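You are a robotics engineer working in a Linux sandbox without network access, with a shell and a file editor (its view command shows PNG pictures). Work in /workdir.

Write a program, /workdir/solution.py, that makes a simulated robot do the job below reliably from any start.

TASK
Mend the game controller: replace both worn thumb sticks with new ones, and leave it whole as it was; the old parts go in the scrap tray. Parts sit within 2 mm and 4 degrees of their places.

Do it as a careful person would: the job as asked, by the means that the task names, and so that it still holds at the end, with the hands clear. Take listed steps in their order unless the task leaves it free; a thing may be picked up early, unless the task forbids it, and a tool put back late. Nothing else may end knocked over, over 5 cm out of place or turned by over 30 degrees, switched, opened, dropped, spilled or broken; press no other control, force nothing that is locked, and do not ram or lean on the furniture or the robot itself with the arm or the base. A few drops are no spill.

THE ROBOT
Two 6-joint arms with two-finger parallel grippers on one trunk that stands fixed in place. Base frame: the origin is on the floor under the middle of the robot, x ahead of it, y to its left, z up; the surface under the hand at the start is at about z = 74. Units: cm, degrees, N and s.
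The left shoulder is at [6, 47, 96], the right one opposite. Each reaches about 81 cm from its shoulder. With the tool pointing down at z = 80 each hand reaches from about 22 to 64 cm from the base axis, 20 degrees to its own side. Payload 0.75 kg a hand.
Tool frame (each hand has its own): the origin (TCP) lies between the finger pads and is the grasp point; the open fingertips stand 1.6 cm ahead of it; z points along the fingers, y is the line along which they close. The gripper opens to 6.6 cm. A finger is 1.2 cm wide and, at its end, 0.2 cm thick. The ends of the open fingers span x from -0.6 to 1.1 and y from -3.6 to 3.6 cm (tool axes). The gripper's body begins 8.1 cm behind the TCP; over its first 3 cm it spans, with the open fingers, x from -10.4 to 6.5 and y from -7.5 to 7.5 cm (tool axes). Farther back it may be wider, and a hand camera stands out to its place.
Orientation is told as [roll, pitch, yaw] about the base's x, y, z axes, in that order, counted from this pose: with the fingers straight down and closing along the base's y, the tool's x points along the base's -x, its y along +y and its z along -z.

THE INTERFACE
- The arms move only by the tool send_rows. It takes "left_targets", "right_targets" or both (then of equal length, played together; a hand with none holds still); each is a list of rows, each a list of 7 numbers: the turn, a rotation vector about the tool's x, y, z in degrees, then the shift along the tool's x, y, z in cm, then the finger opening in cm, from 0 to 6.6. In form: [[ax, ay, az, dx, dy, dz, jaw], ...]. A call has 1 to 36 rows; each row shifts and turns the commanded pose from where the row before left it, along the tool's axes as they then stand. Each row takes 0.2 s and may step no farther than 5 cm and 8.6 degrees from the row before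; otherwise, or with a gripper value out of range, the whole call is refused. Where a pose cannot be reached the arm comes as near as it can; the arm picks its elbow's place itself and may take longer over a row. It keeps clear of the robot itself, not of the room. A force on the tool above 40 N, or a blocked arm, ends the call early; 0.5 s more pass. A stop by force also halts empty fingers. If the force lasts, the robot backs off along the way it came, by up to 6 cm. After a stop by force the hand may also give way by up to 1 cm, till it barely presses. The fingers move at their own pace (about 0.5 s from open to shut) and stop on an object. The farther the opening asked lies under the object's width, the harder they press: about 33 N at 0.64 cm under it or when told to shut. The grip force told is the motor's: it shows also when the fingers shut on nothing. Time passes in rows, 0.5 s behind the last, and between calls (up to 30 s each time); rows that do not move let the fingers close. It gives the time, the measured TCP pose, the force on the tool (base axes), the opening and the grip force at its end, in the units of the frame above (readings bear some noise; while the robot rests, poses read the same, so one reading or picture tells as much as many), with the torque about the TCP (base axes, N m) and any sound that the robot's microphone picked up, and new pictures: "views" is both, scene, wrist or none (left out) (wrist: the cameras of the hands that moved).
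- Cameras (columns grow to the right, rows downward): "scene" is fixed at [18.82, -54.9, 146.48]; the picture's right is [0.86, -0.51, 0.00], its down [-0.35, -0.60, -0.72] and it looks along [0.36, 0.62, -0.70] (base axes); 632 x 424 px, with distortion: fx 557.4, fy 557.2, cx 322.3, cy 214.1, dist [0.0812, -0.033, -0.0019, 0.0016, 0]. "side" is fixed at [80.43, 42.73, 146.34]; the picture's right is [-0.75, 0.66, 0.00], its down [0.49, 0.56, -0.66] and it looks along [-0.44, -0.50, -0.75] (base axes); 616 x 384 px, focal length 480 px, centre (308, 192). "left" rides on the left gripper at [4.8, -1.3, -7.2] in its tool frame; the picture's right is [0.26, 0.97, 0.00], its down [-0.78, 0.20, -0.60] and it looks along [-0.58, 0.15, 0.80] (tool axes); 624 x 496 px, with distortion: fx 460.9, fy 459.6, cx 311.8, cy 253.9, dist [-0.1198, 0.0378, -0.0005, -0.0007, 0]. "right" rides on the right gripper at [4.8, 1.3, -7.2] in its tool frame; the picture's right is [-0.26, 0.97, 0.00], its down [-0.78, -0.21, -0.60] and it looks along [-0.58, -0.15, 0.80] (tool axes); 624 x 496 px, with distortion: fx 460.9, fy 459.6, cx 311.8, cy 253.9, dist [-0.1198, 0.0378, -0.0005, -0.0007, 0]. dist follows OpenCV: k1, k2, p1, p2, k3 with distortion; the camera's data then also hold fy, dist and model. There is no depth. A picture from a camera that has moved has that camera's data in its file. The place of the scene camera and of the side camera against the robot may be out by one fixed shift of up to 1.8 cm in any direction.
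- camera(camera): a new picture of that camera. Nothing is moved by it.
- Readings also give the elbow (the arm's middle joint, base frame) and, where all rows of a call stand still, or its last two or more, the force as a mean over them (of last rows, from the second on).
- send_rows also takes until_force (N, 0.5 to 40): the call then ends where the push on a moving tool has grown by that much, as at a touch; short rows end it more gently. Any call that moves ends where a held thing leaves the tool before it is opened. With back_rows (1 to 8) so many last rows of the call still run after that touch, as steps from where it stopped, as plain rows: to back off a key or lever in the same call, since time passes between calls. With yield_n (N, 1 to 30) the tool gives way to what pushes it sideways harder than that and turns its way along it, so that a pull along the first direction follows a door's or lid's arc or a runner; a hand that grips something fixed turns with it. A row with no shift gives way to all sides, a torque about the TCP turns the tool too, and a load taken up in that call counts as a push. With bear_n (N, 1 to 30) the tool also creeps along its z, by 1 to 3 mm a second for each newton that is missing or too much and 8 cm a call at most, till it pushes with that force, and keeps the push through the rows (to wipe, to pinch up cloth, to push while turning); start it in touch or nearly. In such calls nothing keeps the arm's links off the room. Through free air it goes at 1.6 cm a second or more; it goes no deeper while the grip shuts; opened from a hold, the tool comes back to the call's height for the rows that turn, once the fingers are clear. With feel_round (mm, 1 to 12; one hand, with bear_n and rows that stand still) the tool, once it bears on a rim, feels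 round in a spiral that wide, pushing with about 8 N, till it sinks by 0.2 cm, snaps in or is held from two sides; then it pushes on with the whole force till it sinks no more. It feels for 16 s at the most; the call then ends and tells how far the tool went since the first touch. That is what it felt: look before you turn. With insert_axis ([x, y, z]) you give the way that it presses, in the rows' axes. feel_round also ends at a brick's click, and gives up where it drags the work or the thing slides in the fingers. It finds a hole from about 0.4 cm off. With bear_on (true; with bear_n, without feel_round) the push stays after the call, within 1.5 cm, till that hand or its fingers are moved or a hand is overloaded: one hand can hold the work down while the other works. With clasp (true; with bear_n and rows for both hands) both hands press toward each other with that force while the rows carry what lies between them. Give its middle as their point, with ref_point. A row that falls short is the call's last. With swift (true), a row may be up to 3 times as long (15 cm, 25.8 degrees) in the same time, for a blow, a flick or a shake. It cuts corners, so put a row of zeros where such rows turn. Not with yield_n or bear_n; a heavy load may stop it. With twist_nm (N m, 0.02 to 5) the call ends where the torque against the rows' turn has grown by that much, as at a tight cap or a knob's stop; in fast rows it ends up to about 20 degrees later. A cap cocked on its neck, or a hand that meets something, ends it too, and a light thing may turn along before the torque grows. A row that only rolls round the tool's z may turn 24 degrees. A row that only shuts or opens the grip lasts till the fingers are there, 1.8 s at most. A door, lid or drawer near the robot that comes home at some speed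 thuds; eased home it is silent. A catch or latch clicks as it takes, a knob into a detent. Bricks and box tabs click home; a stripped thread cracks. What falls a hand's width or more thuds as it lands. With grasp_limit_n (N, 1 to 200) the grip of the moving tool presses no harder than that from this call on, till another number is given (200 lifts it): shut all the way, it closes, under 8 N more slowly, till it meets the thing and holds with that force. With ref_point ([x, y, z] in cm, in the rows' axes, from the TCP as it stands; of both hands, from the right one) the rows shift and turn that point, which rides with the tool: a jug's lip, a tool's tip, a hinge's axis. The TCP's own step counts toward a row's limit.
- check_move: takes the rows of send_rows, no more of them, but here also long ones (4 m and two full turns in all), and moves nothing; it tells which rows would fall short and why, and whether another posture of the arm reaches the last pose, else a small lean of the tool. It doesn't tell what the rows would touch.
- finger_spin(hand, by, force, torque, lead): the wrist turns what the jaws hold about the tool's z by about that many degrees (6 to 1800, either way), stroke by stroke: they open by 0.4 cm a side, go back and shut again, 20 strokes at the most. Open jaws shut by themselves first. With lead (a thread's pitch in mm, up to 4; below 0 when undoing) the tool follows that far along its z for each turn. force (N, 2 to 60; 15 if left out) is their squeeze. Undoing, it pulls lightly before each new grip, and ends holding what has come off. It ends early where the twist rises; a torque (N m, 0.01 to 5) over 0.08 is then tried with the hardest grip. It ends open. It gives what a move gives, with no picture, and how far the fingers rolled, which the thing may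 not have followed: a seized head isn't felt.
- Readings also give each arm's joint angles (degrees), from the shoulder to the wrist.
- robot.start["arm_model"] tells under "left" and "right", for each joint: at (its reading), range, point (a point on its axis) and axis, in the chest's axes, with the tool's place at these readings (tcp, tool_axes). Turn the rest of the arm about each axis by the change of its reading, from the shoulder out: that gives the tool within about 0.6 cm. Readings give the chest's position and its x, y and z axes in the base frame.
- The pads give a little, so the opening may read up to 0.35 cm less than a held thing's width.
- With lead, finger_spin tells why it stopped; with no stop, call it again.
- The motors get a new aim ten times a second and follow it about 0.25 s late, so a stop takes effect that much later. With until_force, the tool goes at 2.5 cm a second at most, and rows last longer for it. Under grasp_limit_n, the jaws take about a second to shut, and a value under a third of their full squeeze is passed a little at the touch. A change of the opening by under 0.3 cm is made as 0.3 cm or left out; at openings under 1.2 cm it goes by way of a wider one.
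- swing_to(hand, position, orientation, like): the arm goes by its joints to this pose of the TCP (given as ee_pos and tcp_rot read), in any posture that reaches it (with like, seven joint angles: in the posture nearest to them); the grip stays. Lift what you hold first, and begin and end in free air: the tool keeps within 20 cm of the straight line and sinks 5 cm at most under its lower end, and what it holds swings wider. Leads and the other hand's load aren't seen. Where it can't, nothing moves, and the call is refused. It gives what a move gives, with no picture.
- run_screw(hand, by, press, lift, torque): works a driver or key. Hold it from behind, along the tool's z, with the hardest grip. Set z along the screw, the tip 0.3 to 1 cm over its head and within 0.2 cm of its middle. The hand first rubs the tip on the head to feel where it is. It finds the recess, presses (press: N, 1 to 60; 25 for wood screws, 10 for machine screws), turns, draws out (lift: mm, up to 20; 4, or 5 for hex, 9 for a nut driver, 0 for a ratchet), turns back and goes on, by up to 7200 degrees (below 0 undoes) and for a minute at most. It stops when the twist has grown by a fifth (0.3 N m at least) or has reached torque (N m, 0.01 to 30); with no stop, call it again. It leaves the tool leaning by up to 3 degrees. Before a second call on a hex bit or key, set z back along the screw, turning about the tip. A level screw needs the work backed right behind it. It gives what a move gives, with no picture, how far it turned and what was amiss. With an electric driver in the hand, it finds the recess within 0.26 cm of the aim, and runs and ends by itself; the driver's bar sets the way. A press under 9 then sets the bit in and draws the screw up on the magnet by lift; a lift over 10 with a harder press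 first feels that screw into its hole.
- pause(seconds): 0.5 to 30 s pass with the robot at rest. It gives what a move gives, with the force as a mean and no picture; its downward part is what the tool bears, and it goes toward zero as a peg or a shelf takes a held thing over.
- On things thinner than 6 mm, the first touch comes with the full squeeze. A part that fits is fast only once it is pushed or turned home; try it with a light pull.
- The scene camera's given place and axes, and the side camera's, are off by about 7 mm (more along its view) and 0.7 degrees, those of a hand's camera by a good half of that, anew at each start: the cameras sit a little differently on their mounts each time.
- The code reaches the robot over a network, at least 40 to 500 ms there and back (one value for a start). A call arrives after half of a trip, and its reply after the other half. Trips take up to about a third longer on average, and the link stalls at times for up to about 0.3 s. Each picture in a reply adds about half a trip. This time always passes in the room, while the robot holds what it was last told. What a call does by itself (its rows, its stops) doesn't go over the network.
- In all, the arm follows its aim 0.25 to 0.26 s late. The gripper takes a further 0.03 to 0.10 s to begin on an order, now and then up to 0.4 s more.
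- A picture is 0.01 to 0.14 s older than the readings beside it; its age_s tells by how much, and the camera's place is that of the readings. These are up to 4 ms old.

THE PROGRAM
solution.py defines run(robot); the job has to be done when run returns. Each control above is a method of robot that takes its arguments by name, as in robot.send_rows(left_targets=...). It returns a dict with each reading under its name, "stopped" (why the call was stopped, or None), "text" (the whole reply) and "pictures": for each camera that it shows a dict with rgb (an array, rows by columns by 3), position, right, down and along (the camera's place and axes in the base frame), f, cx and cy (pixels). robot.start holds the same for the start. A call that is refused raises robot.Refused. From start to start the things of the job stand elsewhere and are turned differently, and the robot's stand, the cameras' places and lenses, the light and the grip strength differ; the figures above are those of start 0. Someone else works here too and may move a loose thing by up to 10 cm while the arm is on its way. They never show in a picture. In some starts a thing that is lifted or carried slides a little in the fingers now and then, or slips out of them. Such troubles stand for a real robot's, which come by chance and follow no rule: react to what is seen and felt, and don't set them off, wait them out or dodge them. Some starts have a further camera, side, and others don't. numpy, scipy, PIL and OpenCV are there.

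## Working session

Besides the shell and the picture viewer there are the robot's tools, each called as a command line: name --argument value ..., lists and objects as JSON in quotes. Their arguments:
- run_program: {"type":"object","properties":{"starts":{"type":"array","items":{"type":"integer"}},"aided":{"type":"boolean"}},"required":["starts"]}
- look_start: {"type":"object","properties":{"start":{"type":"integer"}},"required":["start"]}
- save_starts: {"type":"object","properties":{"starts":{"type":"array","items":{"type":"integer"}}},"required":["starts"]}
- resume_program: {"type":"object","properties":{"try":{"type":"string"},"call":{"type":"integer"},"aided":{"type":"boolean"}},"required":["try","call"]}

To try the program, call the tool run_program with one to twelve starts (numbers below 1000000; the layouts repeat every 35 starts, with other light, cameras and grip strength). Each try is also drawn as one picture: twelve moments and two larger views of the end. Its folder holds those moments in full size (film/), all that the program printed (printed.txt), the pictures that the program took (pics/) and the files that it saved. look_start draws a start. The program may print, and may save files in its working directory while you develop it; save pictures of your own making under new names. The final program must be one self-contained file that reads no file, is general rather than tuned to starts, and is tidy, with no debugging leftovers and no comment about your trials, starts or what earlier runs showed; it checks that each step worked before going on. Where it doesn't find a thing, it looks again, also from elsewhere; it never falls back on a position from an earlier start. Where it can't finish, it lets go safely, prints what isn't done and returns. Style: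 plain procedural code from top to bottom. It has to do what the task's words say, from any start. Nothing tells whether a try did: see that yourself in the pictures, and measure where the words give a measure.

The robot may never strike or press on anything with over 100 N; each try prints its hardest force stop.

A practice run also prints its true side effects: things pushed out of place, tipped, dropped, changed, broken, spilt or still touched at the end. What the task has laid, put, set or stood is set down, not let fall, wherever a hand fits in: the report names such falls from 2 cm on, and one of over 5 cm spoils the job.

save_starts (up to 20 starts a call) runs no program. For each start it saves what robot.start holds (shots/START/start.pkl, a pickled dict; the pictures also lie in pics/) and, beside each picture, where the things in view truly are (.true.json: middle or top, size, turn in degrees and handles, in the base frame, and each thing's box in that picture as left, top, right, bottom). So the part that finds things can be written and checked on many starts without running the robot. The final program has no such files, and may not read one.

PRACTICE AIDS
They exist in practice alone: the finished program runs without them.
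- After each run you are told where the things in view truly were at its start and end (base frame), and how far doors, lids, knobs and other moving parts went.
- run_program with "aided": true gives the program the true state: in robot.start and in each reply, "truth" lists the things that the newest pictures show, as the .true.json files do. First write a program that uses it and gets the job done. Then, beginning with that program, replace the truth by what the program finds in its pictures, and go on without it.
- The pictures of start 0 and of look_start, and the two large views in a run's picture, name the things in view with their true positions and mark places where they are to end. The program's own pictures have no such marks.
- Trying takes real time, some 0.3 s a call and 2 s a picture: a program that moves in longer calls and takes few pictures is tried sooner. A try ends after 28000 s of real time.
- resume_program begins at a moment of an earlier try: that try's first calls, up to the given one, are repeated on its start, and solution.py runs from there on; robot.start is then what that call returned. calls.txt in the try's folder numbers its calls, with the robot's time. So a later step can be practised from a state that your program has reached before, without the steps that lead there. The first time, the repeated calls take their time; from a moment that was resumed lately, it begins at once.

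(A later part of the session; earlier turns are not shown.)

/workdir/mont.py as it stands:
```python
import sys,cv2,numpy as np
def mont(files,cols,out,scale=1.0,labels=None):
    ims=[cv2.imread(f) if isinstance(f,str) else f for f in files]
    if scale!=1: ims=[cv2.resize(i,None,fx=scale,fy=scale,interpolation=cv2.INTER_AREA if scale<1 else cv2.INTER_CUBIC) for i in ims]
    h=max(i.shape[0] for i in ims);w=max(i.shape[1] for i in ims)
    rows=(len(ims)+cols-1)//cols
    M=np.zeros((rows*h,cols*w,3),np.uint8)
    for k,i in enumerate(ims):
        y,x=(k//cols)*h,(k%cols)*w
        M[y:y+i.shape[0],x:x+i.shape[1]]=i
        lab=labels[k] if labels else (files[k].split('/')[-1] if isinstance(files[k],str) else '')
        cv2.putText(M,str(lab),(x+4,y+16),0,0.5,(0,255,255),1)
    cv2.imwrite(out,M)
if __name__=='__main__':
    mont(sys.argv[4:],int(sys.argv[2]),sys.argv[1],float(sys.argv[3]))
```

run_program --starts '[224,225,226,227,228,229,230,231,232,233,234,235]' --aided false

```text
start 224: the program ran to its end; ended at 927 s after 517 calls; force stops 0; side effects: none; picture: runs/055_start224/film.png
truly, at the start (base frame, cm): game controller middle [48.5, 15.0, 75.1], turned -61.0 degrees; new thumb stick middle [56.5, 27.7, 75.3], turned 156.0 degrees; new thumb stick middle [57.7, 32.8, 75.3], turned -177.0 degrees; controller faceplate middle [50.6, 16.1, 76.1], turned -61.0 degrees; worn thumb stick middle [49.2, 18.0, 76.6], turned -61.0 degrees; worn thumb stick middle [51.5, 14.0, 76.6], turned -61.0 degrees; scrap top [58.8, -12.0, 74.4], turned -90.0 degrees; phone frame middle [42.6, 51.0, 75.4], turned -90.0 degrees; flat battery middle [51.8, 51.0, 75.4], turned -90.0 degrees; large parts rest middle [51.8, 51.0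, 74.9], turned -90.0 degrees; phone back shell middle [61.0, 51.0, 75.5], turned -90.0 degrees; scrap tray middle [58.8, -12.0, 75.4], turned -90.0 degrees
truly, at the end (base frame, cm): game controller middle [48.6, 14.7, 75.1], turned -55.0 degrees; new thumb stick middle [49.0, 17.8, 76.6], turned 124.0 degrees; new thumb stick middle [51.7, 14.0, 76.6], turned -55.0 degrees; stick retainer middle [50.4, 15.9, 75.7], turned -54.0 degrees; controller faceplate middle [50.6, 16.1, 76.3], turned -58.0 degrees; worn thumb stick middle [60.8, -14.2, 75.7], turned -90.0 degrees; worn thumb stick middle [56.3, -9.6, 75.7], turned -90.0 degrees; scrap top [58.8, -12.0, 74.4], turned -90.0 degrees; cloth tray middle [51.8, -35.0, 75.1], turned -90.0 degrees; phone frame middle [42.6, 51.0, 75.4], turned -90.0 degrees; flat battery middle [51.8, 51.0, 75.4], turned -90.0 degrees; large parts rest middle [51.8, 51.0, 74.9], turned -90.0 degrees; phone back shell middle [61.0, 51.0, 75.5], turned -90.0 degrees; scrap tray middle [58.8, -12.0, 75.4], turned -90.0 degrees
Trouble: the plate slipped out of the fingers.
A part was heard to come loose, and no snap was heard when all were pressed again.
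Both thumb sticks are replaced, and the worn ones are in the scrap tray.

start 225: the program ran to its end; ended at 850 s after 453 calls; force stops 0; side effects: none; picture: runs/055_start225/film.png
truly, at the start (base frame, cm): game controller middle [35.0, 3.3, 75.1], turned -27.0 degrees; new thumb stick middle [42.1, 27.2, 75.3], turned -32.0 degrees; new thumb stick middle [41.2, -10.6, 75.3], turned 172.0 degrees; stick retainer middle [36.0, 5.2, 75.7], turned -27.0 degrees; controller faceplate middle [36.1, 5.4, 76.1], turned -27.0 degrees; worn thumb stick middle [33.9, 6.2, 76.6], turned -27.0 degrees; worn thumb stick middle [38.0, 4.1, 76.6], turned -27.0 degrees; scrap top [43.8, -22.0, 74.4], turned -90.0 degrees; flat battery middle [36.8, 41.0, 75.4], turned -90.0 degrees; controller leaflet middle [64.0, -1.8, 87.3], turned -87.0 degrees; large parts rest middle [36.8, 41.0, 74.9], turned -90.0 degrees; phone back shell middle [46.0, 41.0, 75.5], turned -90.0 degrees; phone frame middle [27.6, 41.0, 75.4], turned -90.0 degrees; scrap tray middle [43.8, -22.0, 75.4], turned -90.0 degrees
truly, at the end (base frame, cm): game controller middle [34.8, 4.2, 75.1], turned -26.0 degrees; new thumb stick middle [37.8, 5.1, 76.6], turned 154.0 degrees; new thumb stick middle [33.7, 7.1, 76.6], turned -26.0 degrees; stick retainer middle [35.7, 6.1, 75.7], turned -26.0 degrees; controller faceplate middle [35.9, 6.4, 76.1], turned -26.0 degrees; worn thumb stick middle [41.7, -24.0, 75.7], turned -90.0 degrees; worn thumb stick middle [46.8, -19.6, 75.7], turned -180.0 degrees; scrap top [43.8, -22.0, 74.4], turned -90.0 degrees; flat battery middle [36.8, 41.0, 75.4], turned -90.0 degrees; phone frame middle [27.6, 41.0, 75.4], turned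 -90.0 degrees; large parts rest middle [36.8, 41.0, 74.9], turned -90.0 degrees; cloth tray middle [36.8, -45.0, 75.1], turned -90.0 degrees; phone back shell middle [46.0, 41.0, 75.5], turned -90.0 degrees; scrap tray middle [43.8, -22.0, 75.4], turned -90.0 degrees; phone leaflet middle [64.7, 61.5, 87.3], turned -90.0 degrees
Trouble: the new 2 is not where it was.
Trouble: the tray is not where it was.
Both thumb sticks are replaced, and the worn ones are in the scrap tray.

start 226: the program ran to its end; ended at 575 s after 365 calls; force stops 0; side effects: none; picture: runs/055_start226/film.png
truly, at the start (base frame, cm): game controller middle [36.2, 24.3, 75.1], turned -80.0 degrees; new thumb stick middle [43.1, 11.8, 75.3], turned -132.0 degrees; new thumb stick middle [48.8, 7.1, 75.3], turned -125.0 degrees; controller faceplate middle [38.6, 24.7, 76.1], turned -80.0 degrees; worn thumb stick middle [37.9, 26.9, 76.6], turned -80.0 degrees; worn thumb stick middle [38.7, 22.4, 76.6], turned -80.0 degrees; scrap top [53.8, -12.0, 74.4], turned -90.0 degrees; phone frame middle [37.6, 51.0, 75.4], turned -90.0 degrees; flat battery middle [46.8, 51.0, 75.4], turned -90.0 degrees; large parts rest middle [46.8, 51.0, 74.9], turned -90.0 degrees; scrap tray middle [53.8, -12.0, 75.4], turned -90.0 degrees; phone back shell middle [56.0, 51.0, 75.5], turned -90.0 degrees; cloth tray middle [46.8, -35.0, 75.1], turned -90.0 degrees
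truly, at the end (base frame, cm): game controller middle [36.4, 25.0, 75.1], turned -81.0 degrees; new thumb stick middle [38.1, 27.6, 76.6], turned -80.0 degrees; new thumb stick middle [38.9, 23.1, 76.6], turned -81.0 degrees; stick retainer middle [38.5, 25.3, 75.7], turned -80.0 degrees; controller faceplate middle [38.8, 25.4, 76.1], turned -80.0 degrees; worn thumb stick middle [52.0, -9.2, 75.7], turned -45.0 degrees; worn thumb stick middle [55.8, -14.0, 75.7], turned 180.0 degrees; scrap top [54.0, -11.9, 74.4], turned -90.0 degrees; cloth tray middle [46.8, -35.0, 75.1], turned -90.0 degrees; phone frame middle [37.6, 51.0, 75.4], turned -90.0 degrees; flat battery middle [46.8, 51.0, 75.4], turned -90.0 degrees; large parts rest middle [46.8, 51.0, 74.9], turned -90.0 degrees; phone back shell middle [56.0, 51.0, 75.5], turned -90.0 degrees; scrap tray middle [54.0, -11.9, 75.4], turned -90.0 degrees
Both thumb sticks are replaced, and the worn ones are in the scrap tray.

start 227: the program ran to its end; ended at 952 s after 456 calls; force stops 0; side effects: none; picture: runs/055_start227/film.png
truly, at the start (base frame, cm): game controller middle [44.2, 1.4, 75.1], turned -26.0 degrees; new thumb stick middle [44.9, 13.1, 75.3], turned 59.0 degrees; new thumb stick middle [44.3, 26.9, 75.3], turned 114.0 degrees; stick retainer middle [45.2, 3.3, 75.7], turned -26.0 degrees; controller faceplate middle [45.3, 3.6, 76.1], turned -26.0 degrees; worn thumb stick middle [43.1, 4.3, 76.6], turned -26.0 degrees; worn thumb stick middle [47.2, 2.3, 76.6], turned -26.0 degrees; scrap top [48.8, -22.0, 74.4], turned -90.0 degrees; flat battery middle [41.8, 41.0, 75.4], turned -90.0 degrees; phone frame middle [32.6, 41.0, 75.4], turned -90.0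 degrees; large parts rest middle [41.8, 41.0, 74.9], turned -90.0 degrees; phone back shell middle [51.0, 41.0, 75.5], turned -90.0 degrees; scrap tray middle [48.8, -22.0, 75.4], turned -90.0 degrees
truly, at the end (base frame, cm): game controller middle [46.7, 2.4, 75.1], turned -23.0 degrees; new thumb stick middle [49.7, 3.4, 76.6], turned 156.0 degrees; new thumb stick middle [45.4, 5.2, 76.6], turned -23.0 degrees; stick retainer middle [47.6, 4.3, 75.7], turned -23.0 degrees; controller faceplate middle [47.7, 4.6, 76.1], turned -23.0 degrees; worn thumb stick middle [46.6, -23.3, 75.7], turned 1.0 degrees; worn thumb stick middle [51.1, -19.3, 75.7], turned -179.0 degrees; scrap top [48.9, -21.9, 74.4], turned -90.0 degrees; phone frame middle [32.6, 41.0, 75.4], turned -90.0 degrees; flat battery middle [41.8, 41.0, 75.4], turned -90.0 degrees; large parts rest middle [41.8, 41.0, 74.9], turned -90.0 degrees; cloth tray middle [41.8, -45.0, 75.1], turned -90.0 degrees; phone back shell middle [51.0, 41.0, 75.5], turned -90.0 degrees; scrap tray middle [48.9, -21.9, 75.4], turned -90.0 degrees
Both thumb sticks are replaced, and the worn ones are in the scrap tray.

start 228: the program ran to its end; ended at 696 s after 375 calls; force stops 0; side effects: none; picture: runs/055_start228/film.png
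truly, at the start (base frame, cm): game controller middle [34.7, 8.3, 75.1], turned -38.0 degrees; new thumb stick middle [46.1, 27.5, 75.3], turned -154.0 degrees; new thumb stick middle [48.1, 36.4, 75.3], turned 129.0 degrees; stick retainer middle [36.0, 10.0, 75.7], turned -38.0 degrees; controller faceplate middle [36.2, 10.2, 76.1], turned -38.0 degrees; worn thumb stick middle [34.2, 11.4, 76.6], turned -38.0 degrees; worn thumb stick middle [37.8, 8.6, 76.6], turned -38.0 degrees; scrap top [43.8, -12.0, 74.4], turned -90.0 degrees; scrap tray middle [43.8, -12.0, 75.4], turned -90.0 degrees; controller leaflet middle [65.4, 6.5, 87.3], turned -87.0 degrees; flat battery middle [36.8, 51.0, 75.4], turned -90.0 degrees; phone frame middle [27.6, 51.0, 75.4], turned -90.0 degrees; large parts rest middle [36.8, 51.0, 74.9], turned -90.0 degrees; phone back shell middle [46.0, 51.0, 75.5], turned -90.0 degrees; cloth tray middle [36.8, -35.0, 75.1], turned -90.0 degrees
truly, at the end (base frame, cm): game controller middle [34.0, 8.8, 75.1], turned -38.0 degrees; new thumb stick middle [33.5, 11.9, 76.6], turned -37.0 degrees; new thumb stick middle [37.1, 9.0, 76.6], turned -37.0 degrees; stick retainer middle [35.3, 10.5, 75.7], turned -38.0 degrees; controller faceplate middle [35.5, 10.7, 76.1], turned -38.0 degrees; worn thumb stick middle [45.8, -13.5, 75.7], turned -136.0 degrees; worn thumb stick middle [45.8, -9.6, 75.7], turned -91.0 degrees; scrap top [43.8, -12.0, 74.4], turned -90.0 degrees; cloth tray middle [36.8, -35.0, 75.1], turned -90.0 degrees; flat battery middle [36.8, 51.0, 75.4], turned -90.0 degrees; phone frame middle [27.6, 51.0, 75.4], turned -90.0 degrees; large parts rest middle [36.8, 51.0, 74.9], turned -90.0 degrees; phone back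 shell middle [46.0, 51.0, 75.5], turned -90.0 degrees; scrap tray middle [43.8, -12.0, 75.4], turned -90.0 degrees
Both thumb sticks are replaced, and the worn ones are in the scrap tray.

start 229: the program ran to its end; ended at 646 s after 405 calls; force stops 0; side effects: none; picture: runs/055_start229/film.png
truly, at the start (base frame, cm): game controller middle [44.9, 17.5, 75.1], turned -84.0 degrees; new thumb stick middle [34.6, 10.7, 75.3], turned 54.0 degrees; new thumb stick middle [30.1, 21.2, 75.3], turned -5.0 degrees; stick retainer middle [47.0, 17.7, 75.7], turned -84.0 degrees; controller faceplate middle [47.2, 17.7, 76.1], turned -84.0 degrees; worn thumb stick middle [46.7, 20.0, 76.6], turned -84.0 degrees; worn thumb stick middle [47.2, 15.4, 76.6], turned -84.0 degrees; scrap top [43.8, -7.0, 74.4], turned -90.0 degrees; scrap tray middle [43.8, -7.0, 75.4], turned -90.0 degrees; phone back shell middle [46.0, 56.0, 75.5], turned -90.0 degrees; flat battery middle [36.8, 56.0, 75.4], turned -90.0 degrees; controller leaflet middle [68.0, 18.1, 87.3], turned -75.0 degrees; large parts rest middle [36.8, 56.0, 74.9], turned -90.0 degrees; phone frame middle [27.6, 56.0, 75.4], turned -90.0 degrees; cloth tray middle [36.8, -30.0, 75.1], turned -90.0 degrees
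truly, at the end (base frame, cm): game controller middle [45.2, 17.5, 75.1], turned -84.0 degrees; new thumb stick middle [47.5, 15.5, 76.6], turned 97.0 degrees; new thumb stick middle [47.0, 20.0, 76.6], turned 97.0 degrees; stick retainer middle [47.3, 17.7, 75.7], turned -83.0 degrees; controller faceplate middle [47.6, 17.8, 76.1], turned -83.0 degrees; worn thumb stick middle [46.3, -5.3, 75.7], turned -91.0 degrees; worn thumb stick middle [41.3, -4.8, 75.7], turned -87.0 degrees; scrap top [43.8, -7.0, 74.4], turned -90.0 degrees; cloth tray middle [36.8, -30.0, 75.1], turned -90.0 degrees; flat battery middle [36.8, 56.0, 75.4], turned -90.0 degrees; phone frame middle [27.6, 56.0, 75.4], turned -90.0 degrees; large parts rest middle [36.8, 56.0, 74.9], turned -90.0 degrees; phone back shell middle [46.0, 56.0, 75.5], turned -90.0 degrees; scrap tray middle [43.8, -7.0, 75.4], turned -90.0 degrees; controller leaflet middle [68.0, 18.1, 87.3], turned -75.0 degrees
Trouble: the new 1 is not where it was.
Both thumb sticks are replaced, and the worn ones are in the scrap tray.

start 230: the program ran to its end; ended at 851 s after 421 calls; force stops 0; side effects: none; picture: runs/055_start230/film.png
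truly, at the start (base frame, cm): game controller middle [26.5, 11.6, 75.1], turned -60.0 degrees; new thumb stick middle [39.5, 18.9, 75.3], turned 21.0 degrees; new thumb stick middle [43.9, 4.5, 75.3], turned -117.0 degrees; controller faceplate middle [28.5, 12.8, 76.1], turned -60.0 degrees; worn thumb stick middle [27.1, 14.6, 76.6], turned -60.0 degrees; worn thumb stick middle [29.4, 10.7, 76.6], turned -60.0 degrees; scrap top [43.8, -12.0, 74.4], turned -90.0 degrees; flat battery middle [36.8, 51.0, 75.4], turned -90.0 degrees; phone frame middle [27.6, 51.0, 75.4], turned -90.0 degrees; large parts rest middle [36.8, 51.0, 74.9], turned -90.0 degrees; scrap tray middle [43.8, -12.0, 75.4], turned -90.0 degrees; phone back shell middle [46.0, 51.0, 75.5], turned -90.0 degrees; controller leaflet middle [68.4, 16.2, 87.3], turned -78.0 degrees; cloth tray middle [36.8, -35.0, 75.1], turned -90.0 degrees
truly, at the end (base frame, cm): game controller middle [26.6, 11.2, 75.1], turned -60.0 degrees; new thumb stick middle [27.2, 14.3, 76.6], turned 121.0 degrees; new thumb stick middle [29.6, 10.3, 76.6], turned -59.0 degrees; stick retainer middle [28.4, 12.3, 75.7], turned -59.0 degrees; controller faceplate middle [28.7, 12.5, 76.1], turned -60.0 degrees; worn thumb stick middle [46.3, -13.9, 75.7], turned 135.0 degrees; worn thumb stick middle [41.8, -9.2, 75.7], turned -179.0 degrees; scrap top [43.8, -12.0, 74.4], turned -90.0 degrees; cloth tray middle [36.8, -35.0, 75.1], turned -90.0 degrees; flat battery middle [36.8, 51.0, 75.4], turned -90.0 degrees; phone frame middle [27.6, 51.0, 75.4], turned -90.0 degrees; large parts rest middle [36.8, 51.0, 74.9], turned -90.0 degrees; phone back shell middle [46.0, 51.0, 75.5], turned -90.0 degrees; scrap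 tray middle [43.8, -12.0, 75.4], turned -90.0 degrees; controller leaflet middle [68.4, 16.2, 87.3], turned -78.0 degrees
Trouble: the new 1 is not where it was.
Both thumb sticks are replaced, and the worn ones are in the scrap tray.

start 231: the program ran to its end; ended at 794 s after 436 calls; force stops 0; side effects: none; picture: runs/055_start231/film.png
truly, at the start (base frame, cm): game controller middle [43.7, -0.6, 75.1], turned -147.0 degrees; new thumb stick middle [52.6, 13.1, 75.3], turned -103.0 degrees; new thumb stick middle [57.7, 9.8, 75.3], turned 101.0 degrees; stick retainer middle [44.9, -2.3, 75.7], turned -147.0 degrees; controller faceplate middle [45.0, -2.6, 76.1], turned -147.0 degrees; worn thumb stick middle [46.8, -1.1, 76.6], turned -147.0 degrees; worn thumb stick middle [42.9, -3.6, 76.6], turned -147.0 degrees; scrap top [58.8, -22.0, 74.4], turned -90.0 degrees; phone frame middle [42.6, 41.0, 75.4], turned -90.0 degrees; flat battery middle [51.8, 41.0, 75.4], turned -90.0 degrees; large parts rest middle [51.8, 41.0, 74.9], turned -90.0 degrees; scrap tray middle [58.8, -22.0, 75.4], turned -90.0 degrees; phone back shell middle [61.0, 41.0, 75.5], turned -90.0 degrees; cloth tray middle [51.8, -45.0, 75.1], turned -90.0 degrees
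truly, at the end (base frame, cm): game controller middle [43.0, -0.2, 75.1], turned -142.0 degrees; new thumb stick middle [46.1, -0.4, 76.6], turned -141.0 degrees; new thumb stick middle [42.5, -3.3, 76.6], turned 39.0 degrees; controller faceplate middle [44.5, -2.1, 76.1], turned -141.0 degrees; worn thumb stick middle [56.4, -24.3, 75.7], turned 180.0 degrees; worn thumb stick middle [61.2, -19.0, 75.7], turned -90.0 degrees; scrap top [58.8, -22.0, 74.4], turned -90.0 degrees; phone frame middle [42.6, 41.0, 75.4], turned -90.0 degrees; flat battery middle [51.8, 41.0, 75.4], turned -90.0 degrees; large parts rest middle [51.8, 41.0, 74.9], turned -90.0 degrees; cloth tray middle [51.8, -45.0, 75.1], turned -90.0 degrees; phone back shell middle [61.0, 41.0, 75.5], turned -90.0 degrees; scrap tray middle [58.8, -22.0, 75.4], turned -90.0 degrees
Both thumb sticks are replaced, and the worn ones are in the scrap tray.

start 232: the program ran to its end; ended at 741 s after 438 calls; force stops 0; side effects: none; picture: runs/055_start232/film.png
truly, at the start (base frame, cm): game controller middle [43.3, 10.7, 75.1], turned -122.0 degrees; new thumb stick middle [56.8, 8.5, 75.3], turned 99.0 degrees; new thumb stick middle [58.1, 21.5, 75.3], turned 180.0 degrees; stick retainer middle [45.0, 9.6, 75.7], turned -122.0 degrees; controller faceplate middle [45.3, 9.5, 76.1], turned -122.0 degrees; worn thumb stick middle [46.3, 11.6, 76.6], turned -122.0 degrees; worn thumb stick middle [43.8, 7.7, 76.6], turned -122.0 degrees; scrap top [58.8, -17.0, 74.4], turned -90.0 degrees; phone frame middle [42.6, 46.0, 75.4], turned -90.0 degrees; flat battery middle [51.8, 46.0, 75.4], turned -90.0 degrees; large parts rest middle [51.8, 46.0, 74.9],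 turned -90.0 degrees
truly, at the end (base frame, cm): game controller middle [43.1, 10.1, 75.1], turned -122.0 degrees; new thumb stick middle [46.1, 10.9, 76.6], turned 58.0 degrees; new thumb stick middle [43.7, 7.0, 76.6], turned -122.0 degrees; stick retainer middle [44.9, 8.9, 75.7], turned -122.0 degrees; controller faceplate middle [45.1, 8.8, 76.1], turned -122.0 degrees; worn thumb stick middle [61.2, -18.7, 75.7], turned -135.0 degrees; worn thumb stick middle [56.9, -14.4, 75.7], turned -90.0 degrees; scrap top [58.8, -17.0, 74.4], turned -90.0 degrees; phone frame middle [42.6, 46.0, 75.4], turned -90.0 degrees; cloth tray middle [51.8, -40.0, 75.1], turned -90.0 degrees; flat battery middle [51.8, 46.0, 75.4], turned -90.0 degrees; large parts rest middle [51.8, 46.0, 74.9], turned -90.0 degrees; phone back shell middle [61.0, 46.0, 75.5], turned -90.0 degrees; scrap tray middle [58.8, -17.0, 75.4], turned -90.0 degrees
Both thumb sticks are replaced, and the worn ones are in the scrap tray.

start 233: the program ran to its end; ended at 934 s after 592 calls; force stops 0; side effects: none; picture: runs/055_start233/film.png
truly, at the start (base frame, cm): game controller middle [33.6, -7.2, 75.1], turned -67.0 degrees; new thumb stick middle [44.9, -11.3, 75.3], turned 141.0 degrees; new thumb stick middle [54.0, 19.2, 75.3], turned -41.0 degrees; stick retainer middle [35.5, -6.4, 75.7], turned -67.0 degrees; controller faceplate middle [35.8, -6.3, 76.1], turned -67.0 degrees; worn thumb stick middle [34.6, -4.3, 76.6], turned -67.0 degrees; worn thumb stick middle [36.4, -8.5, 76.6], turned -67.0 degrees; scrap top [48.8, -27.0, 74.4], turned -90.0 degrees; scrap tray middle [48.8, -27.0, 75.4], turned -90.0 degrees; cloth tray middle [41.8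, -50.0, 75.1], turned -90.0 degrees; phone frame middle [32.6, 36.0, 75.4], turned -90.0 degrees; flat battery middle [41.8, 36.0, 75.4], turned -90.0 degrees; large parts rest middle [41.8, 36.0, 74.9], turned -90.0 degrees; phone back shell middle [51.0, 36.0, 75.5], turned -90.0 degrees; controller leaflet middle [73.6, -4.4, 87.3], turned -88.0 degrees
truly, at the end (base frame, cm): game controller middle [35.3, -7.4, 75.1], turned -65.0 degrees; new thumb stick middle [38.1, -8.5, 76.6], turned 115.0 degrees; new thumb stick middle [36.2, -4.4, 76.6], turned -64.0 degrees; stick retainer middle [37.2, -6.5, 75.7], turned -64.0 degrees; controller faceplate middle [37.4, -6.3, 76.1], turned -65.0 degrees; worn thumb stick middle [51.2, -24.1, 75.7], turned -136.0 degrees; worn thumb stick middle [47.1, -28.6, 75.7], turned 135.0 degrees; scrap top [48.8, -27.0, 74.4], turned -90.0 degrees; phone frame middle [32.6, 36.0, 75.4], turned -90.0 degrees; flat battery middle [41.8, 36.0, 75.4], turned -90.0 degrees; large parts rest middle [41.8, 36.0, 74.9], turned -90.0 degrees; cloth tray middle [41.8, -50.0, 75.1], turned -90.0 degrees; phone back shell middle [51.0, 36.0, 75.5], turned -90.0 degrees; scrap tray middle [48.8, -27.0, 75.4], turned -90.0 degrees; phone leaflet middle [69.7, 56.5, 87.3], turned -90.0 degrees
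Trouble: the retainer does not come loose.
Trouble: the retainer does not come loose.
Trouble: the retainer does not come loose.
Both thumb sticks are replaced, and the worn ones are in the scrap tray.

start 234: the program ran to its end; ended at 656 s after 410 calls; force stops 0; side effects: none; picture: runs/055_start234/film.png
truly, at the start (base frame, cm): game controller middle [38.7, 10.4, 75.1], turned -127.0 degrees; new thumb stick middle [50.8, 0.0, 75.3], turned -79.0 degrees; new thumb stick middle [51.8, 27.4, 75.3], turned -31.0 degrees; stick retainer middle [40.3, 9.2, 75.7], turned -127.0 degrees; controller faceplate middle [40.6, 9.0, 76.1], turned -127.0 degrees; worn thumb stick middle [41.7, 11.0, 76.6], turned -127.0 degrees; worn thumb stick middle [39.0, 7.3, 76.6], turned -127.0 degrees; scrap top [38.7, -10.4, 74.4], turned 154.0 degrees; flat battery middle [36.8, 41.0, 75.4], turned -90.0 degrees; scrap tray middle [38.7, -10.4, 75.4], turned 154.0 degrees; phone frame middle [27.6, 41.0, 75.4], turned -90.0 degrees; large parts rest middle [36.8, 41.0, 74.9], turned -90.0 degrees; phone back shell middle [46.0, 41.0, 75.5], turned -90.0 degrees
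truly, at the end (base frame, cm): game controller middle [38.6, 10.0, 75.1], turned -128.0 degrees; new thumb stick middle [38.8, 6.9, 76.6], turned -127.0 degrees; new thumb stick middle [41.6, 10.6, 76.6], turned 54.0 degrees; stick retainer middle [40.2, 8.7, 75.7], turned -127.0 degrees; controller faceplate middle [40.5, 8.5, 76.1], turned -128.0 degrees; worn thumb stick middle [39.9, -12.7, 75.7], turned -26.0 degrees; worn thumb stick middle [37.6, -7.9, 75.7], turned -71.0 degrees; scrap top [38.7, -10.4, 74.4], turned 154.0 degrees; flat battery middle [36.8, 41.0, 75.4], turned -90.0 degrees; phone frame middle [27.6, 41.0, 75.4], turned -90.0 degrees; large parts rest middle [36.8, 41.0, 74.9], turned -90.0 degrees; cloth tray middle [36.8, -45.0, 75.1], turned -90.0 degrees; phone back shell middle [46.0, 41.0, 75.5], turned -90.0 degrees; scrap tray middle [38.7, -10.4, 75.4], turned 154.0 degrees; phone leaflet middle [64.7, 61.5, 87.3], turned -90.0 degrees
Both thumb sticks are replaced, and the worn ones are in the scrap tray.

start 235: the program ran to its end; ended at 975 s after 478 calls; force stops 0; side effects: none; picture: runs/055_start235/film.png
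truly, at the start (base frame, cm): game controller middle [47.1, 9.8, 75.1], turned -72.0 degrees; new thumb stick middle [69.9, 30.5, 75.3], turned -59.0 degrees; new thumb stick middle [59.4, 6.9, 75.3], turned 117.0 degrees; stick retainer middle [49.1, 10.4, 75.7], turned -72.0 degrees; controller faceplate middle [49.4, 10.5, 76.1], turned -72.0 degrees; worn thumb stick middle [48.4, 12.6, 76.6], turned -72.0 degrees; worn thumb stick middle [49.8, 8.2, 76.6], turned -72.0 degrees; scrap top [58.8, -17.0, 74.4], turned -90.0 degrees; phone frame middle [42.6, 46.0, 75.4], turned -90.0 degrees; flat battery middle [51.8, 46.0, 75.4], turned -90.0 degrees; large parts rest middle [51.8, 46.0, 74.9], turned -90.0 degrees; phone back shell middle [61.0, 46.0, 75.5], turned -90.0 degrees
truly, at the end (base frame, cm): game controller middle [48.6, 10.1, 75.1], turned -70.0 degrees; new thumb stick middle [51.3, 8.7, 76.6], turned -69.0 degrees; new thumb stick middle [49.7, 13.0, 76.6], turned 110.0 degrees; stick retainer middle [50.5, 10.8, 75.7], turned -69.0 degrees; controller faceplate middle [50.8, 10.9, 76.1], turned -69.0 degrees; worn thumb stick middle [60.9, -18.7, 75.7], turned -136.0 degrees; worn thumb stick middle [56.7, -14.5, 75.7], turned -90.0 degrees; scrap top [58.8, -17.0, 74.4], turned -90.0 degrees; cloth tray middle [51.8, -40.0, 75.1], turned -90.0 degrees; large parts rest middle [51.8, 46.0, 74.9], turned -90.0 degrees; phone back shell middle [61.0, 46.0, 75.5], turned -90.0 degrees; scrap tray middle [58.8, -17.0, 75.4], turned -90.0 degrees
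Both thumb sticks are replaced, and the worn ones are in the scrap tray.
```

```bash
cd /workdir && cat > pv.py <<'E'
# pv.py run-dir first last [cols scale] : montage of the program's pictures, labelled with call and time
import sys,glob,json
from mont import mont
d,a,b=sys.argv[1],int(sys.argv[2]),int(sys.argv[3])
cols,scale=(int(sys.argv[4]),float(sys.argv[5])) if len(sys.argv)>4 else (5,0.5)
num=lambda f:int(f.split('/')[-1].split('_')[0])
fs=[f for f in sorted(glob.glob(d+'/pics/*.png'),key=num) if num(f)>0]
calls=[l.split() for l in open(d+'/calls.txt') if 'camera' in l]
z=[(f,c) for f,c in zip(fs,calls) if a<=int(c[0])<=b]
print(len(fs),len(calls),len(z))
mont([f for f,c in z],cols,'v/a.png',scale,[f"c{c[0]} {c[1]}s {f.split('/')[-1][:-4]}" for f,c in z])
E
python3 pv.py runs/055_start224 335 450 6 0.42; awk '$1>=335 && $1<=450 {printf "%s:%s%s ",$1,$2,($4=="camera"?"C":"")}' runs/055_start224/calls.txt
```

```text
135 135 17
335:582.3 336:582.4C 337:584.3 338:586.7 339:589.1 340:590.3 341:591.5 342:592.5 343:594.0 344:595.4 345:596.8 346:598.2 347:599.6 348:601.0 349:602.4 350:603.8 351:605.2 352:607.1 353:608.9 354:609.0C 355:610.9 356:613.4 357:614.6 358:615.8 359:617.0 360:618.2 361:619.6 362:621.0 363:622.4 364:623.8 365:625.2 366:626.6 367:628.1 368:629.5 369:631.3 370:633.1 371:633.2C 372:635.1 373:637.6 374:640.0 375:641.2 376:642.4 377:643.6 378:645.0 379:646.4 380:647.8 381:649.2 382:650.7 383:652.1 384:653.5 385:654.9 386:656.5 387:657.9 388:659.3 389:661.9 390:668.8 391:676.7 392:683.8 393:683.9C 394:686.4 395:686.5C 396:689.0 397:691.4 398:693.8 399:696.2 400:697.7 401:697.8C 402:699.5 403:703.3 404:703.4C 405:705.1 406:706.3 407:707.5 408:708.7 409:709.9 410:711.1 411:712.6 412:714.3 413:716.5 414:716.6C 415:725.0 416:729.4 417:737.4 418:740.6 419:740.7C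 420:743.3 421:743.4C 422:745.9 423:748.3 424:749.7 425:749.8C 426:750.0C 427:751.6 428:756.0 429:756.1C 430:757.3 431:759.3 432:759.4C 433:761.1 434:762.3 435:763.5 436:764.7 437:765.9 438:767.8 439:769.0 440:771.2 441:771.3C 442:779.6 443:783.0 444:791.1 445:794.5 446:794.6C 447:797.2 448:797.3C 449:799.8 450:801.2 
```

View /workdir/v/a.png

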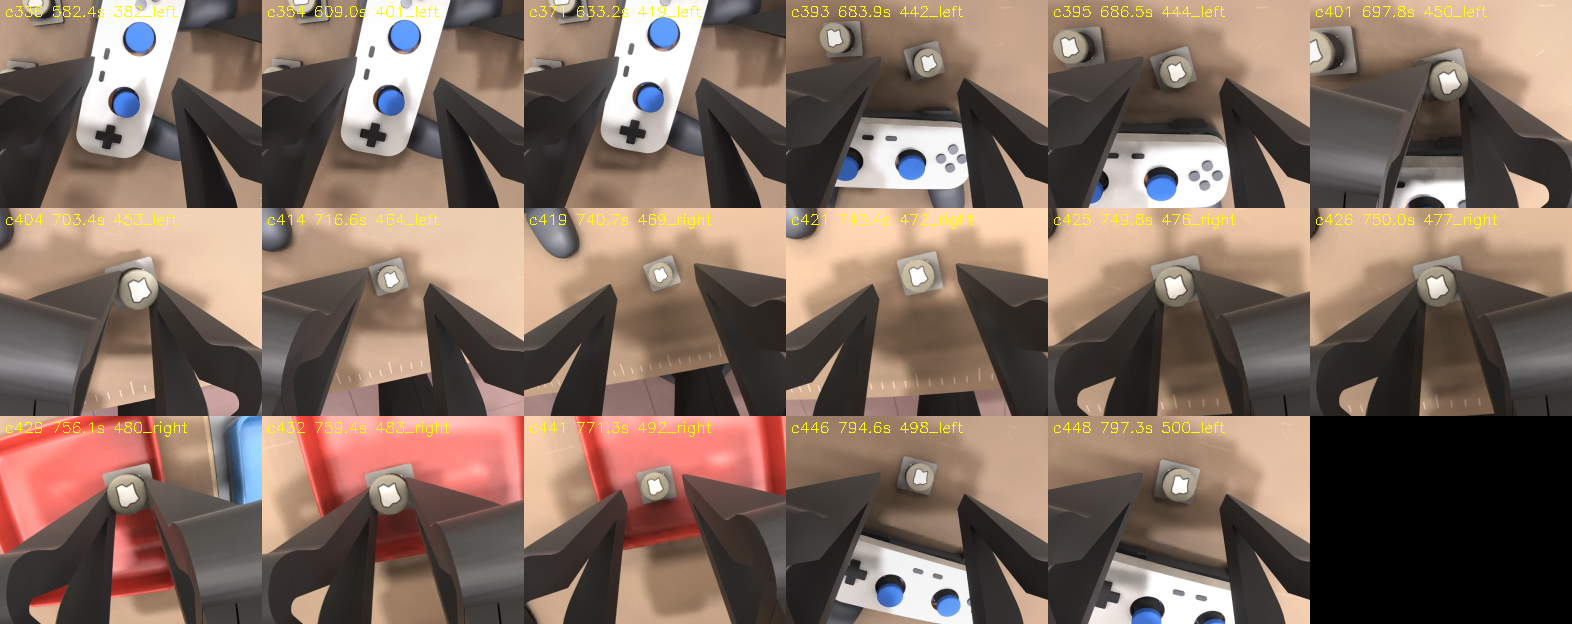

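```bash
cd /workdir && python3 pv.py runs/055_start224 280 337 6 0.42; awk '$1>=280 && $1<=337 {printf "%s:%s%s ",$1,$2,($4=="camera"?"C":"")}' runs/055_start224/calls.txt
```

```text
135 135 17
280:454.5 281:454.6C 282:457.1 283:457.2C 284:459.4 285:476.6 286:476.7C 287:478.2 288:479.6 289:481.0 290:482.4 291:483.8 292:485.4 293:487.9 294:489.7 295:489.8C 296:494.8 297:494.9C 298:497.5 299:499.9 300:500.0C 301:502.5 302:503.9 303:504.0C 304:505.3 305:512.2 306:512.3C 307:514.8 308:514.9C 309:517.2 310:517.3C 311:518.7 312:520.0 313:522.1 314:523.6 315:525.4 316:528.2 317:535.1 318:537.9 319:538.0C 320:556.3 321:556.4C 322:560.2 323:566.9 324:567.0C 325:568.9 326:569.0C 327:570.5 328:570.6C 329:572.2 330:573.2 331:574.6 332:576.0 333:579.9 334:580.0C 335:582.3 336:582.4C 337:584.3 
```

View /workdir/v/a.png

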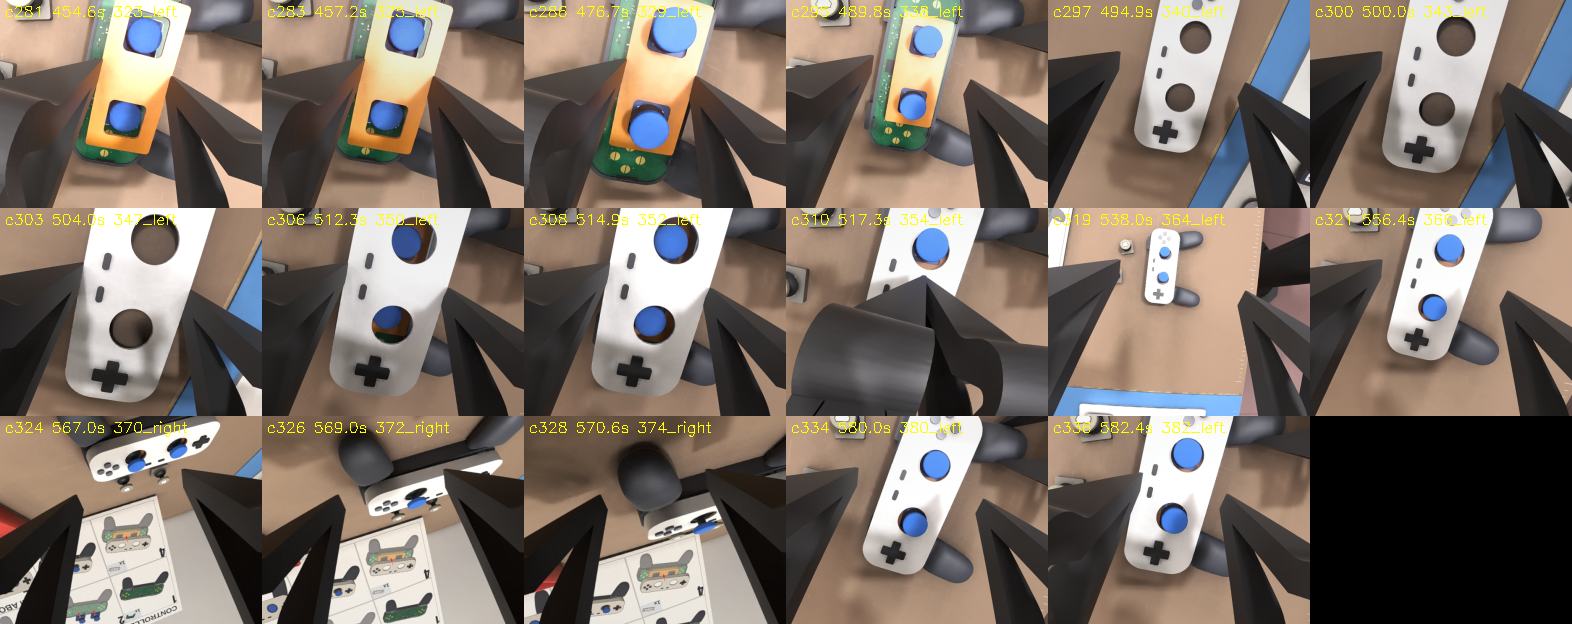

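```bash
cd /workdir && python3 pv.py runs/055_start233 140 330 8 0.32; awk '$1>=140 && $1<=330 {printf "%s:%s%s ",$1,$2,($4=="camera"?"C":"")}' runs/055_start233/calls.txt | cut -c1-2500; cat src/z_dev.py md.py main.py
```

```text
154 154 41
140:230.6C 141:233.4 142:233.5C 143:236.0 144:236.0C 145:238.5 146:239.9 147:240.0C 148:241.5 149:242.4 150:243.4 151:244.4 152:245.4 153:246.3 154:247.5 155:248.7 156:250.1 157:251.1 158:253.2 159:254.6 160:256.0 161:258.8 162:260.6 163:261.7 164:263.9 165:268.0 166:269.8 167:269.9C 168:271.7 169:271.8C 170:273.1 171:273.1C 172:274.8 173:275.8 174:277.2 175:278.6 176:282.6 177:282.7C 178:284.9 179:285.1C 180:287.6 181:287.6C 182:290.1 183:291.5 184:291.5C 185:293.0 186:294.0 187:294.9 188:295.9 189:296.9 190:297.9 191:298.9 192:300.0 193:301.2 194:302.6 195:303.6 196:305.8 197:307.1 198:308.5 199:311.1 200:312.9 201:314.3 202:316.5 203:320.6 204:322.4 205:322.4C 206:324.2 207:324.3C 208:325.5 209:325.6C 210:327.3 211:328.3 212:329.7 213:331.1 214:335.1 215:335.1C 216:337.3 217:337.4C 218:339.9 219:342.2 220:342.3C 221:344.8 222:347.1 223:349.5 224:350.9 225:350.9C 226:352.4 227:353.6 228:354.5 229:355.5 230:356.5 231:357.5 232:358.4 233:359.4 234:360.4 235:361.6 236:362.8 237:364.1 238:365.3 239:367.5 240:368.8 241:370.2 242:372.8 243:374.6 244:376.0 245:378.1 246:382.2 247:384.0 248:384.1C 249:385.8 250:385.9C 251:387.1 252:387.2C 253:388.9 254:389.9 255:391.2 256:392.6 257:396.7 258:396.7C 259:398.8 260:398.9C 261:401.4 262:403.8 263:403.8C 264:406.3 265:408.6 266:410.0 267:410.1C 268:411.7 269:412.7 270:413.6 271:414.6 272:415.6 273:416.6 274:417.6 275:418.5 276:420.3 277:420.4C 278:422.9 279:423.0C 280:425.6 281:425.6C 282:428.2 283:428.3C 284:430.9 285:431.0C 286:433.8 287:433.9C 288:436.5 289:436.5C 290:438.0 291:445.4 292:446.6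 293:446.6C 294:448.1 295:448.1C 296:449.2 297:452.6 298:452.6C 299:454.5 300:455.7 301:456.9 302:458.0 303:459.2 304:460.4 305:461.6 306:463.0 307:464.4 308:466.5 309:466.6C 310:469.9 311:469.9C 312:472.4 313:472.5C 314:474.9 315:476.3 316:476.4C 317:477.8 318:478.8 319:479.8 320:480.8 321:481.7 322:482.7 323:482.7C 324:484.0 325:487.6 326:487.6C 327:489.7 328:490.9 329:492.1 330:493.3 


import pickle
np.set_printoptions(suppress=True, precision=2, linewidth=200)
LOG = open("log.txt", "a")
N = [0, 0]
def say(*a):
    print(*a, file=LOG, flush=True)
def show(T):
    return 'None' if T is None else '(%.2f %.2f %.2f | %.1f %.1f yaw %.1f)' % (*T[:3, 3], *lean_of(T)[:2], yaw_of(T))
def trace(hand, r):
    extra = [l[:140] for l in r['text'].split('\n') if not l.startswith(('left_', 'right_', 'chest', 'time_s', 'left joints', 'right joints'))]
    g = gap(read(hand), S[hand]['aim'])
    say('  t=%.1f' % r['time_s'], hand[0], show(where(hand)), 'F', r[hand + '_contact_force'], 'jaw', r[hand + '_gripper_width'], 'lag', g[3:], *extra)
    S.setdefault('log', []).append(dict(h=hand, aim=S[hand]['aim'], r={k: v for k, v in r.items() if k != 'pictures'}))
def report(hand, G, heard):
    say('      miss', gap(G, where(hand))[3:], 'sag', S[hand]['sag'])
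def keep(pic, *a):
    if S.get('offline'): return
    N[1] += 1
    pickle.dump(({k: v for k, v in pic.items() if k != 'log'}, eye_of(pic), a, set(S['fitted']), S['truth'].get('truth')), open('fallen%02d.pkl' % N[1], 'wb'))
def shown(pic, kind, E, T, solids, own, fits, reach):
    if reach == 7 and not S.get('verbose'): return
    N[0] += 1; W = eye_of(pic) @ T
    say('  see#%d' % N[0], pic['hand'][0], kind, *['%d/%d' % f[1:] for f in fits], show(W), 'hand in it', show(inv(W) @ where(pic['hand'], pic['read'])))
    if S.get('quiet'): return
    im = pic['rgb'][:, :, ::-1].copy(); E = E[showing(pic, T, E, [*solids, *((T, B) for B in own)])]
    if len(E):
        q, n, ok = nearest_edges(pic, T, E, 3); uv = project(pic, carry(T, E[:, :3])); ok &= norm(q - uv, axis=1) < 1.2
        for (u, v), g in zip(uv, ok): cv2.circle(im, (int(u * 8), int(v * 8)), 8, (0, 255, 0) if g else (0, 0, 255), -1, cv2.LINE_AA, 3)
    cv2.imwrite('see%03d_%s.jpg' % (N[0], kind), im)
def truth(*names, r=None):
    for t in (r or S.get('truth', {})).get('truth', []):
        if any(n in t['name'] for n in names): say('   TRUTH', t['name'], t.get('centre'), t['yaw'], t.get('tilt'), t.get('foot_top_z'))
def true_poses(name, r=None):
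    return [pose(*t['centre'][:2], t['foot_top_z'][0], t['yaw']) for t in (r or S['robot'].start)['truth'] if name in t['name'] and 'centre' in t]
def save(name, **k):
    say('SAVED', name, 't', S['reply']['time_s'])
    S['reply'] = {a: b for a, b in S['reply'].items() if a != 'pictures'}
    pickle.dump(({a: b for a, b in S.items() if a not in ('robot', 'truth')}, k), open(name + '.pkl', 'wb'))
def restore(robot, blob):
    import base64
    s, k = pickle.loads(base64.b64decode(blob)); S.update(s); S.update(robot=robot); return k
def count(robot): pass
def dump(pictures):
    for n, T in S['lying'].items(): say('LYING', n, show(T))
    pickle.dump([{k: v for k, v in p.items() if k != 'log'} for p in pictures], open('survey.pkl', 'wb'))
class Proxy:
    def __init__(s, robot): s.r = robot; s.open = None; s.start = robot.start; s.Refused = robot.Refused
    def __getattr__(s, k): return getattr(s.r, k)
    def send_rows(s, **k):
        if s.open:
            rows = k.get('left_targets') or k.get('right_targets')
            for row in rows[-3:]: row[6] = s.open
            s.open = None
        return s.r.send_rows(**k)
_send, _carry_over = send, carry_over
def send(hand, aims, **o):
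    """emulated drop: the jaws are opened for the last rows of a shortened move"""
    k = S.get('drop_in')
    if k is not None and S[hand]['load']:
        S['drop_in'] = k - len(aims) + 1
        if S['drop_in'] < 0:
            S['drop_in'] = None; S['robot'].open = min(6.6, opening(hand) + 1.6)
            say('EMULATED DROP', S[hand]['load'], 'row', k, 'of', len(aims))
            _send(hand, (aims + aims[-1:] * 3)[:k + 3]); _send(hand, [raised(S[hand]['aim'], 3)] * 2); S[hand]['lost'] = True
            return ' stopped'
    return _send(hand, aims, **o)
def carry_over(hand, target):
    name = S[hand]['load']; key = (S.get('step'), name)
    fresh = key not in S.setdefault('dropped', []); S['dropped'].append(key)
    if fresh and DROPS(*key):
        S['drop_in'] = int(RNG.uniform(2, 5 + max(apart(load_of(hand), target) / 2, twisted(load_of(hand), target) / 6)))
    _carry_over(hand, target); S['drop_in'] = None
DROPS = lambda step, name: False
RNG = np.random.default_rng()


def attempt(step, *arguments):
    """Do a step; after a mishap, put things right and try it again."""
    for tries in range(8):
        try:
            if tries:
                recover()
            step(*arguments)
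            return True
        except Trouble as trouble:
            print(trouble); say("TROUBLE", trouble); take_picture("left"); truth("")
    return False


def run(robot):
    robot = Proxy(robot)
    if "BLOB" in globals():
        first = restore(robot, BLOB)["next"]
    else:
        begin(robot); first = 0
    for k, (words, *step) in list(enumerate(STEPS))[first:LAST]:
        say("=====", k, words); S["step"] = k
        if not attempt(*step):
            print("Not done:", words)
            break
        save("s%d" % (k + 1), next=k + 1)
    if S["holding"]:
        let_go()
    for hand in HANDS:
        travel(hand, REST[hand], 6.6)
LAST = 99
DROPS = lambda step, name: RNG.random() < 0.4


def run(robot):
    robot = Proxy(robot)
    if "BLOB" in globals():
        first = restore(robot, BLOB)["next"]
    else:
        begin(robot); measure_cameras(); first = 0
    for k, (words, *step) in list(enumerate(STEPS[1:]))[first:LAST]:
        say("=====", k, words); S["step"] = k
        if not attempt(*step):
            print("Not done:", words)
            break
        save("s%d" % (k + 1), next=k + 1)
    attempt(withdraw)
LAST = 99
```

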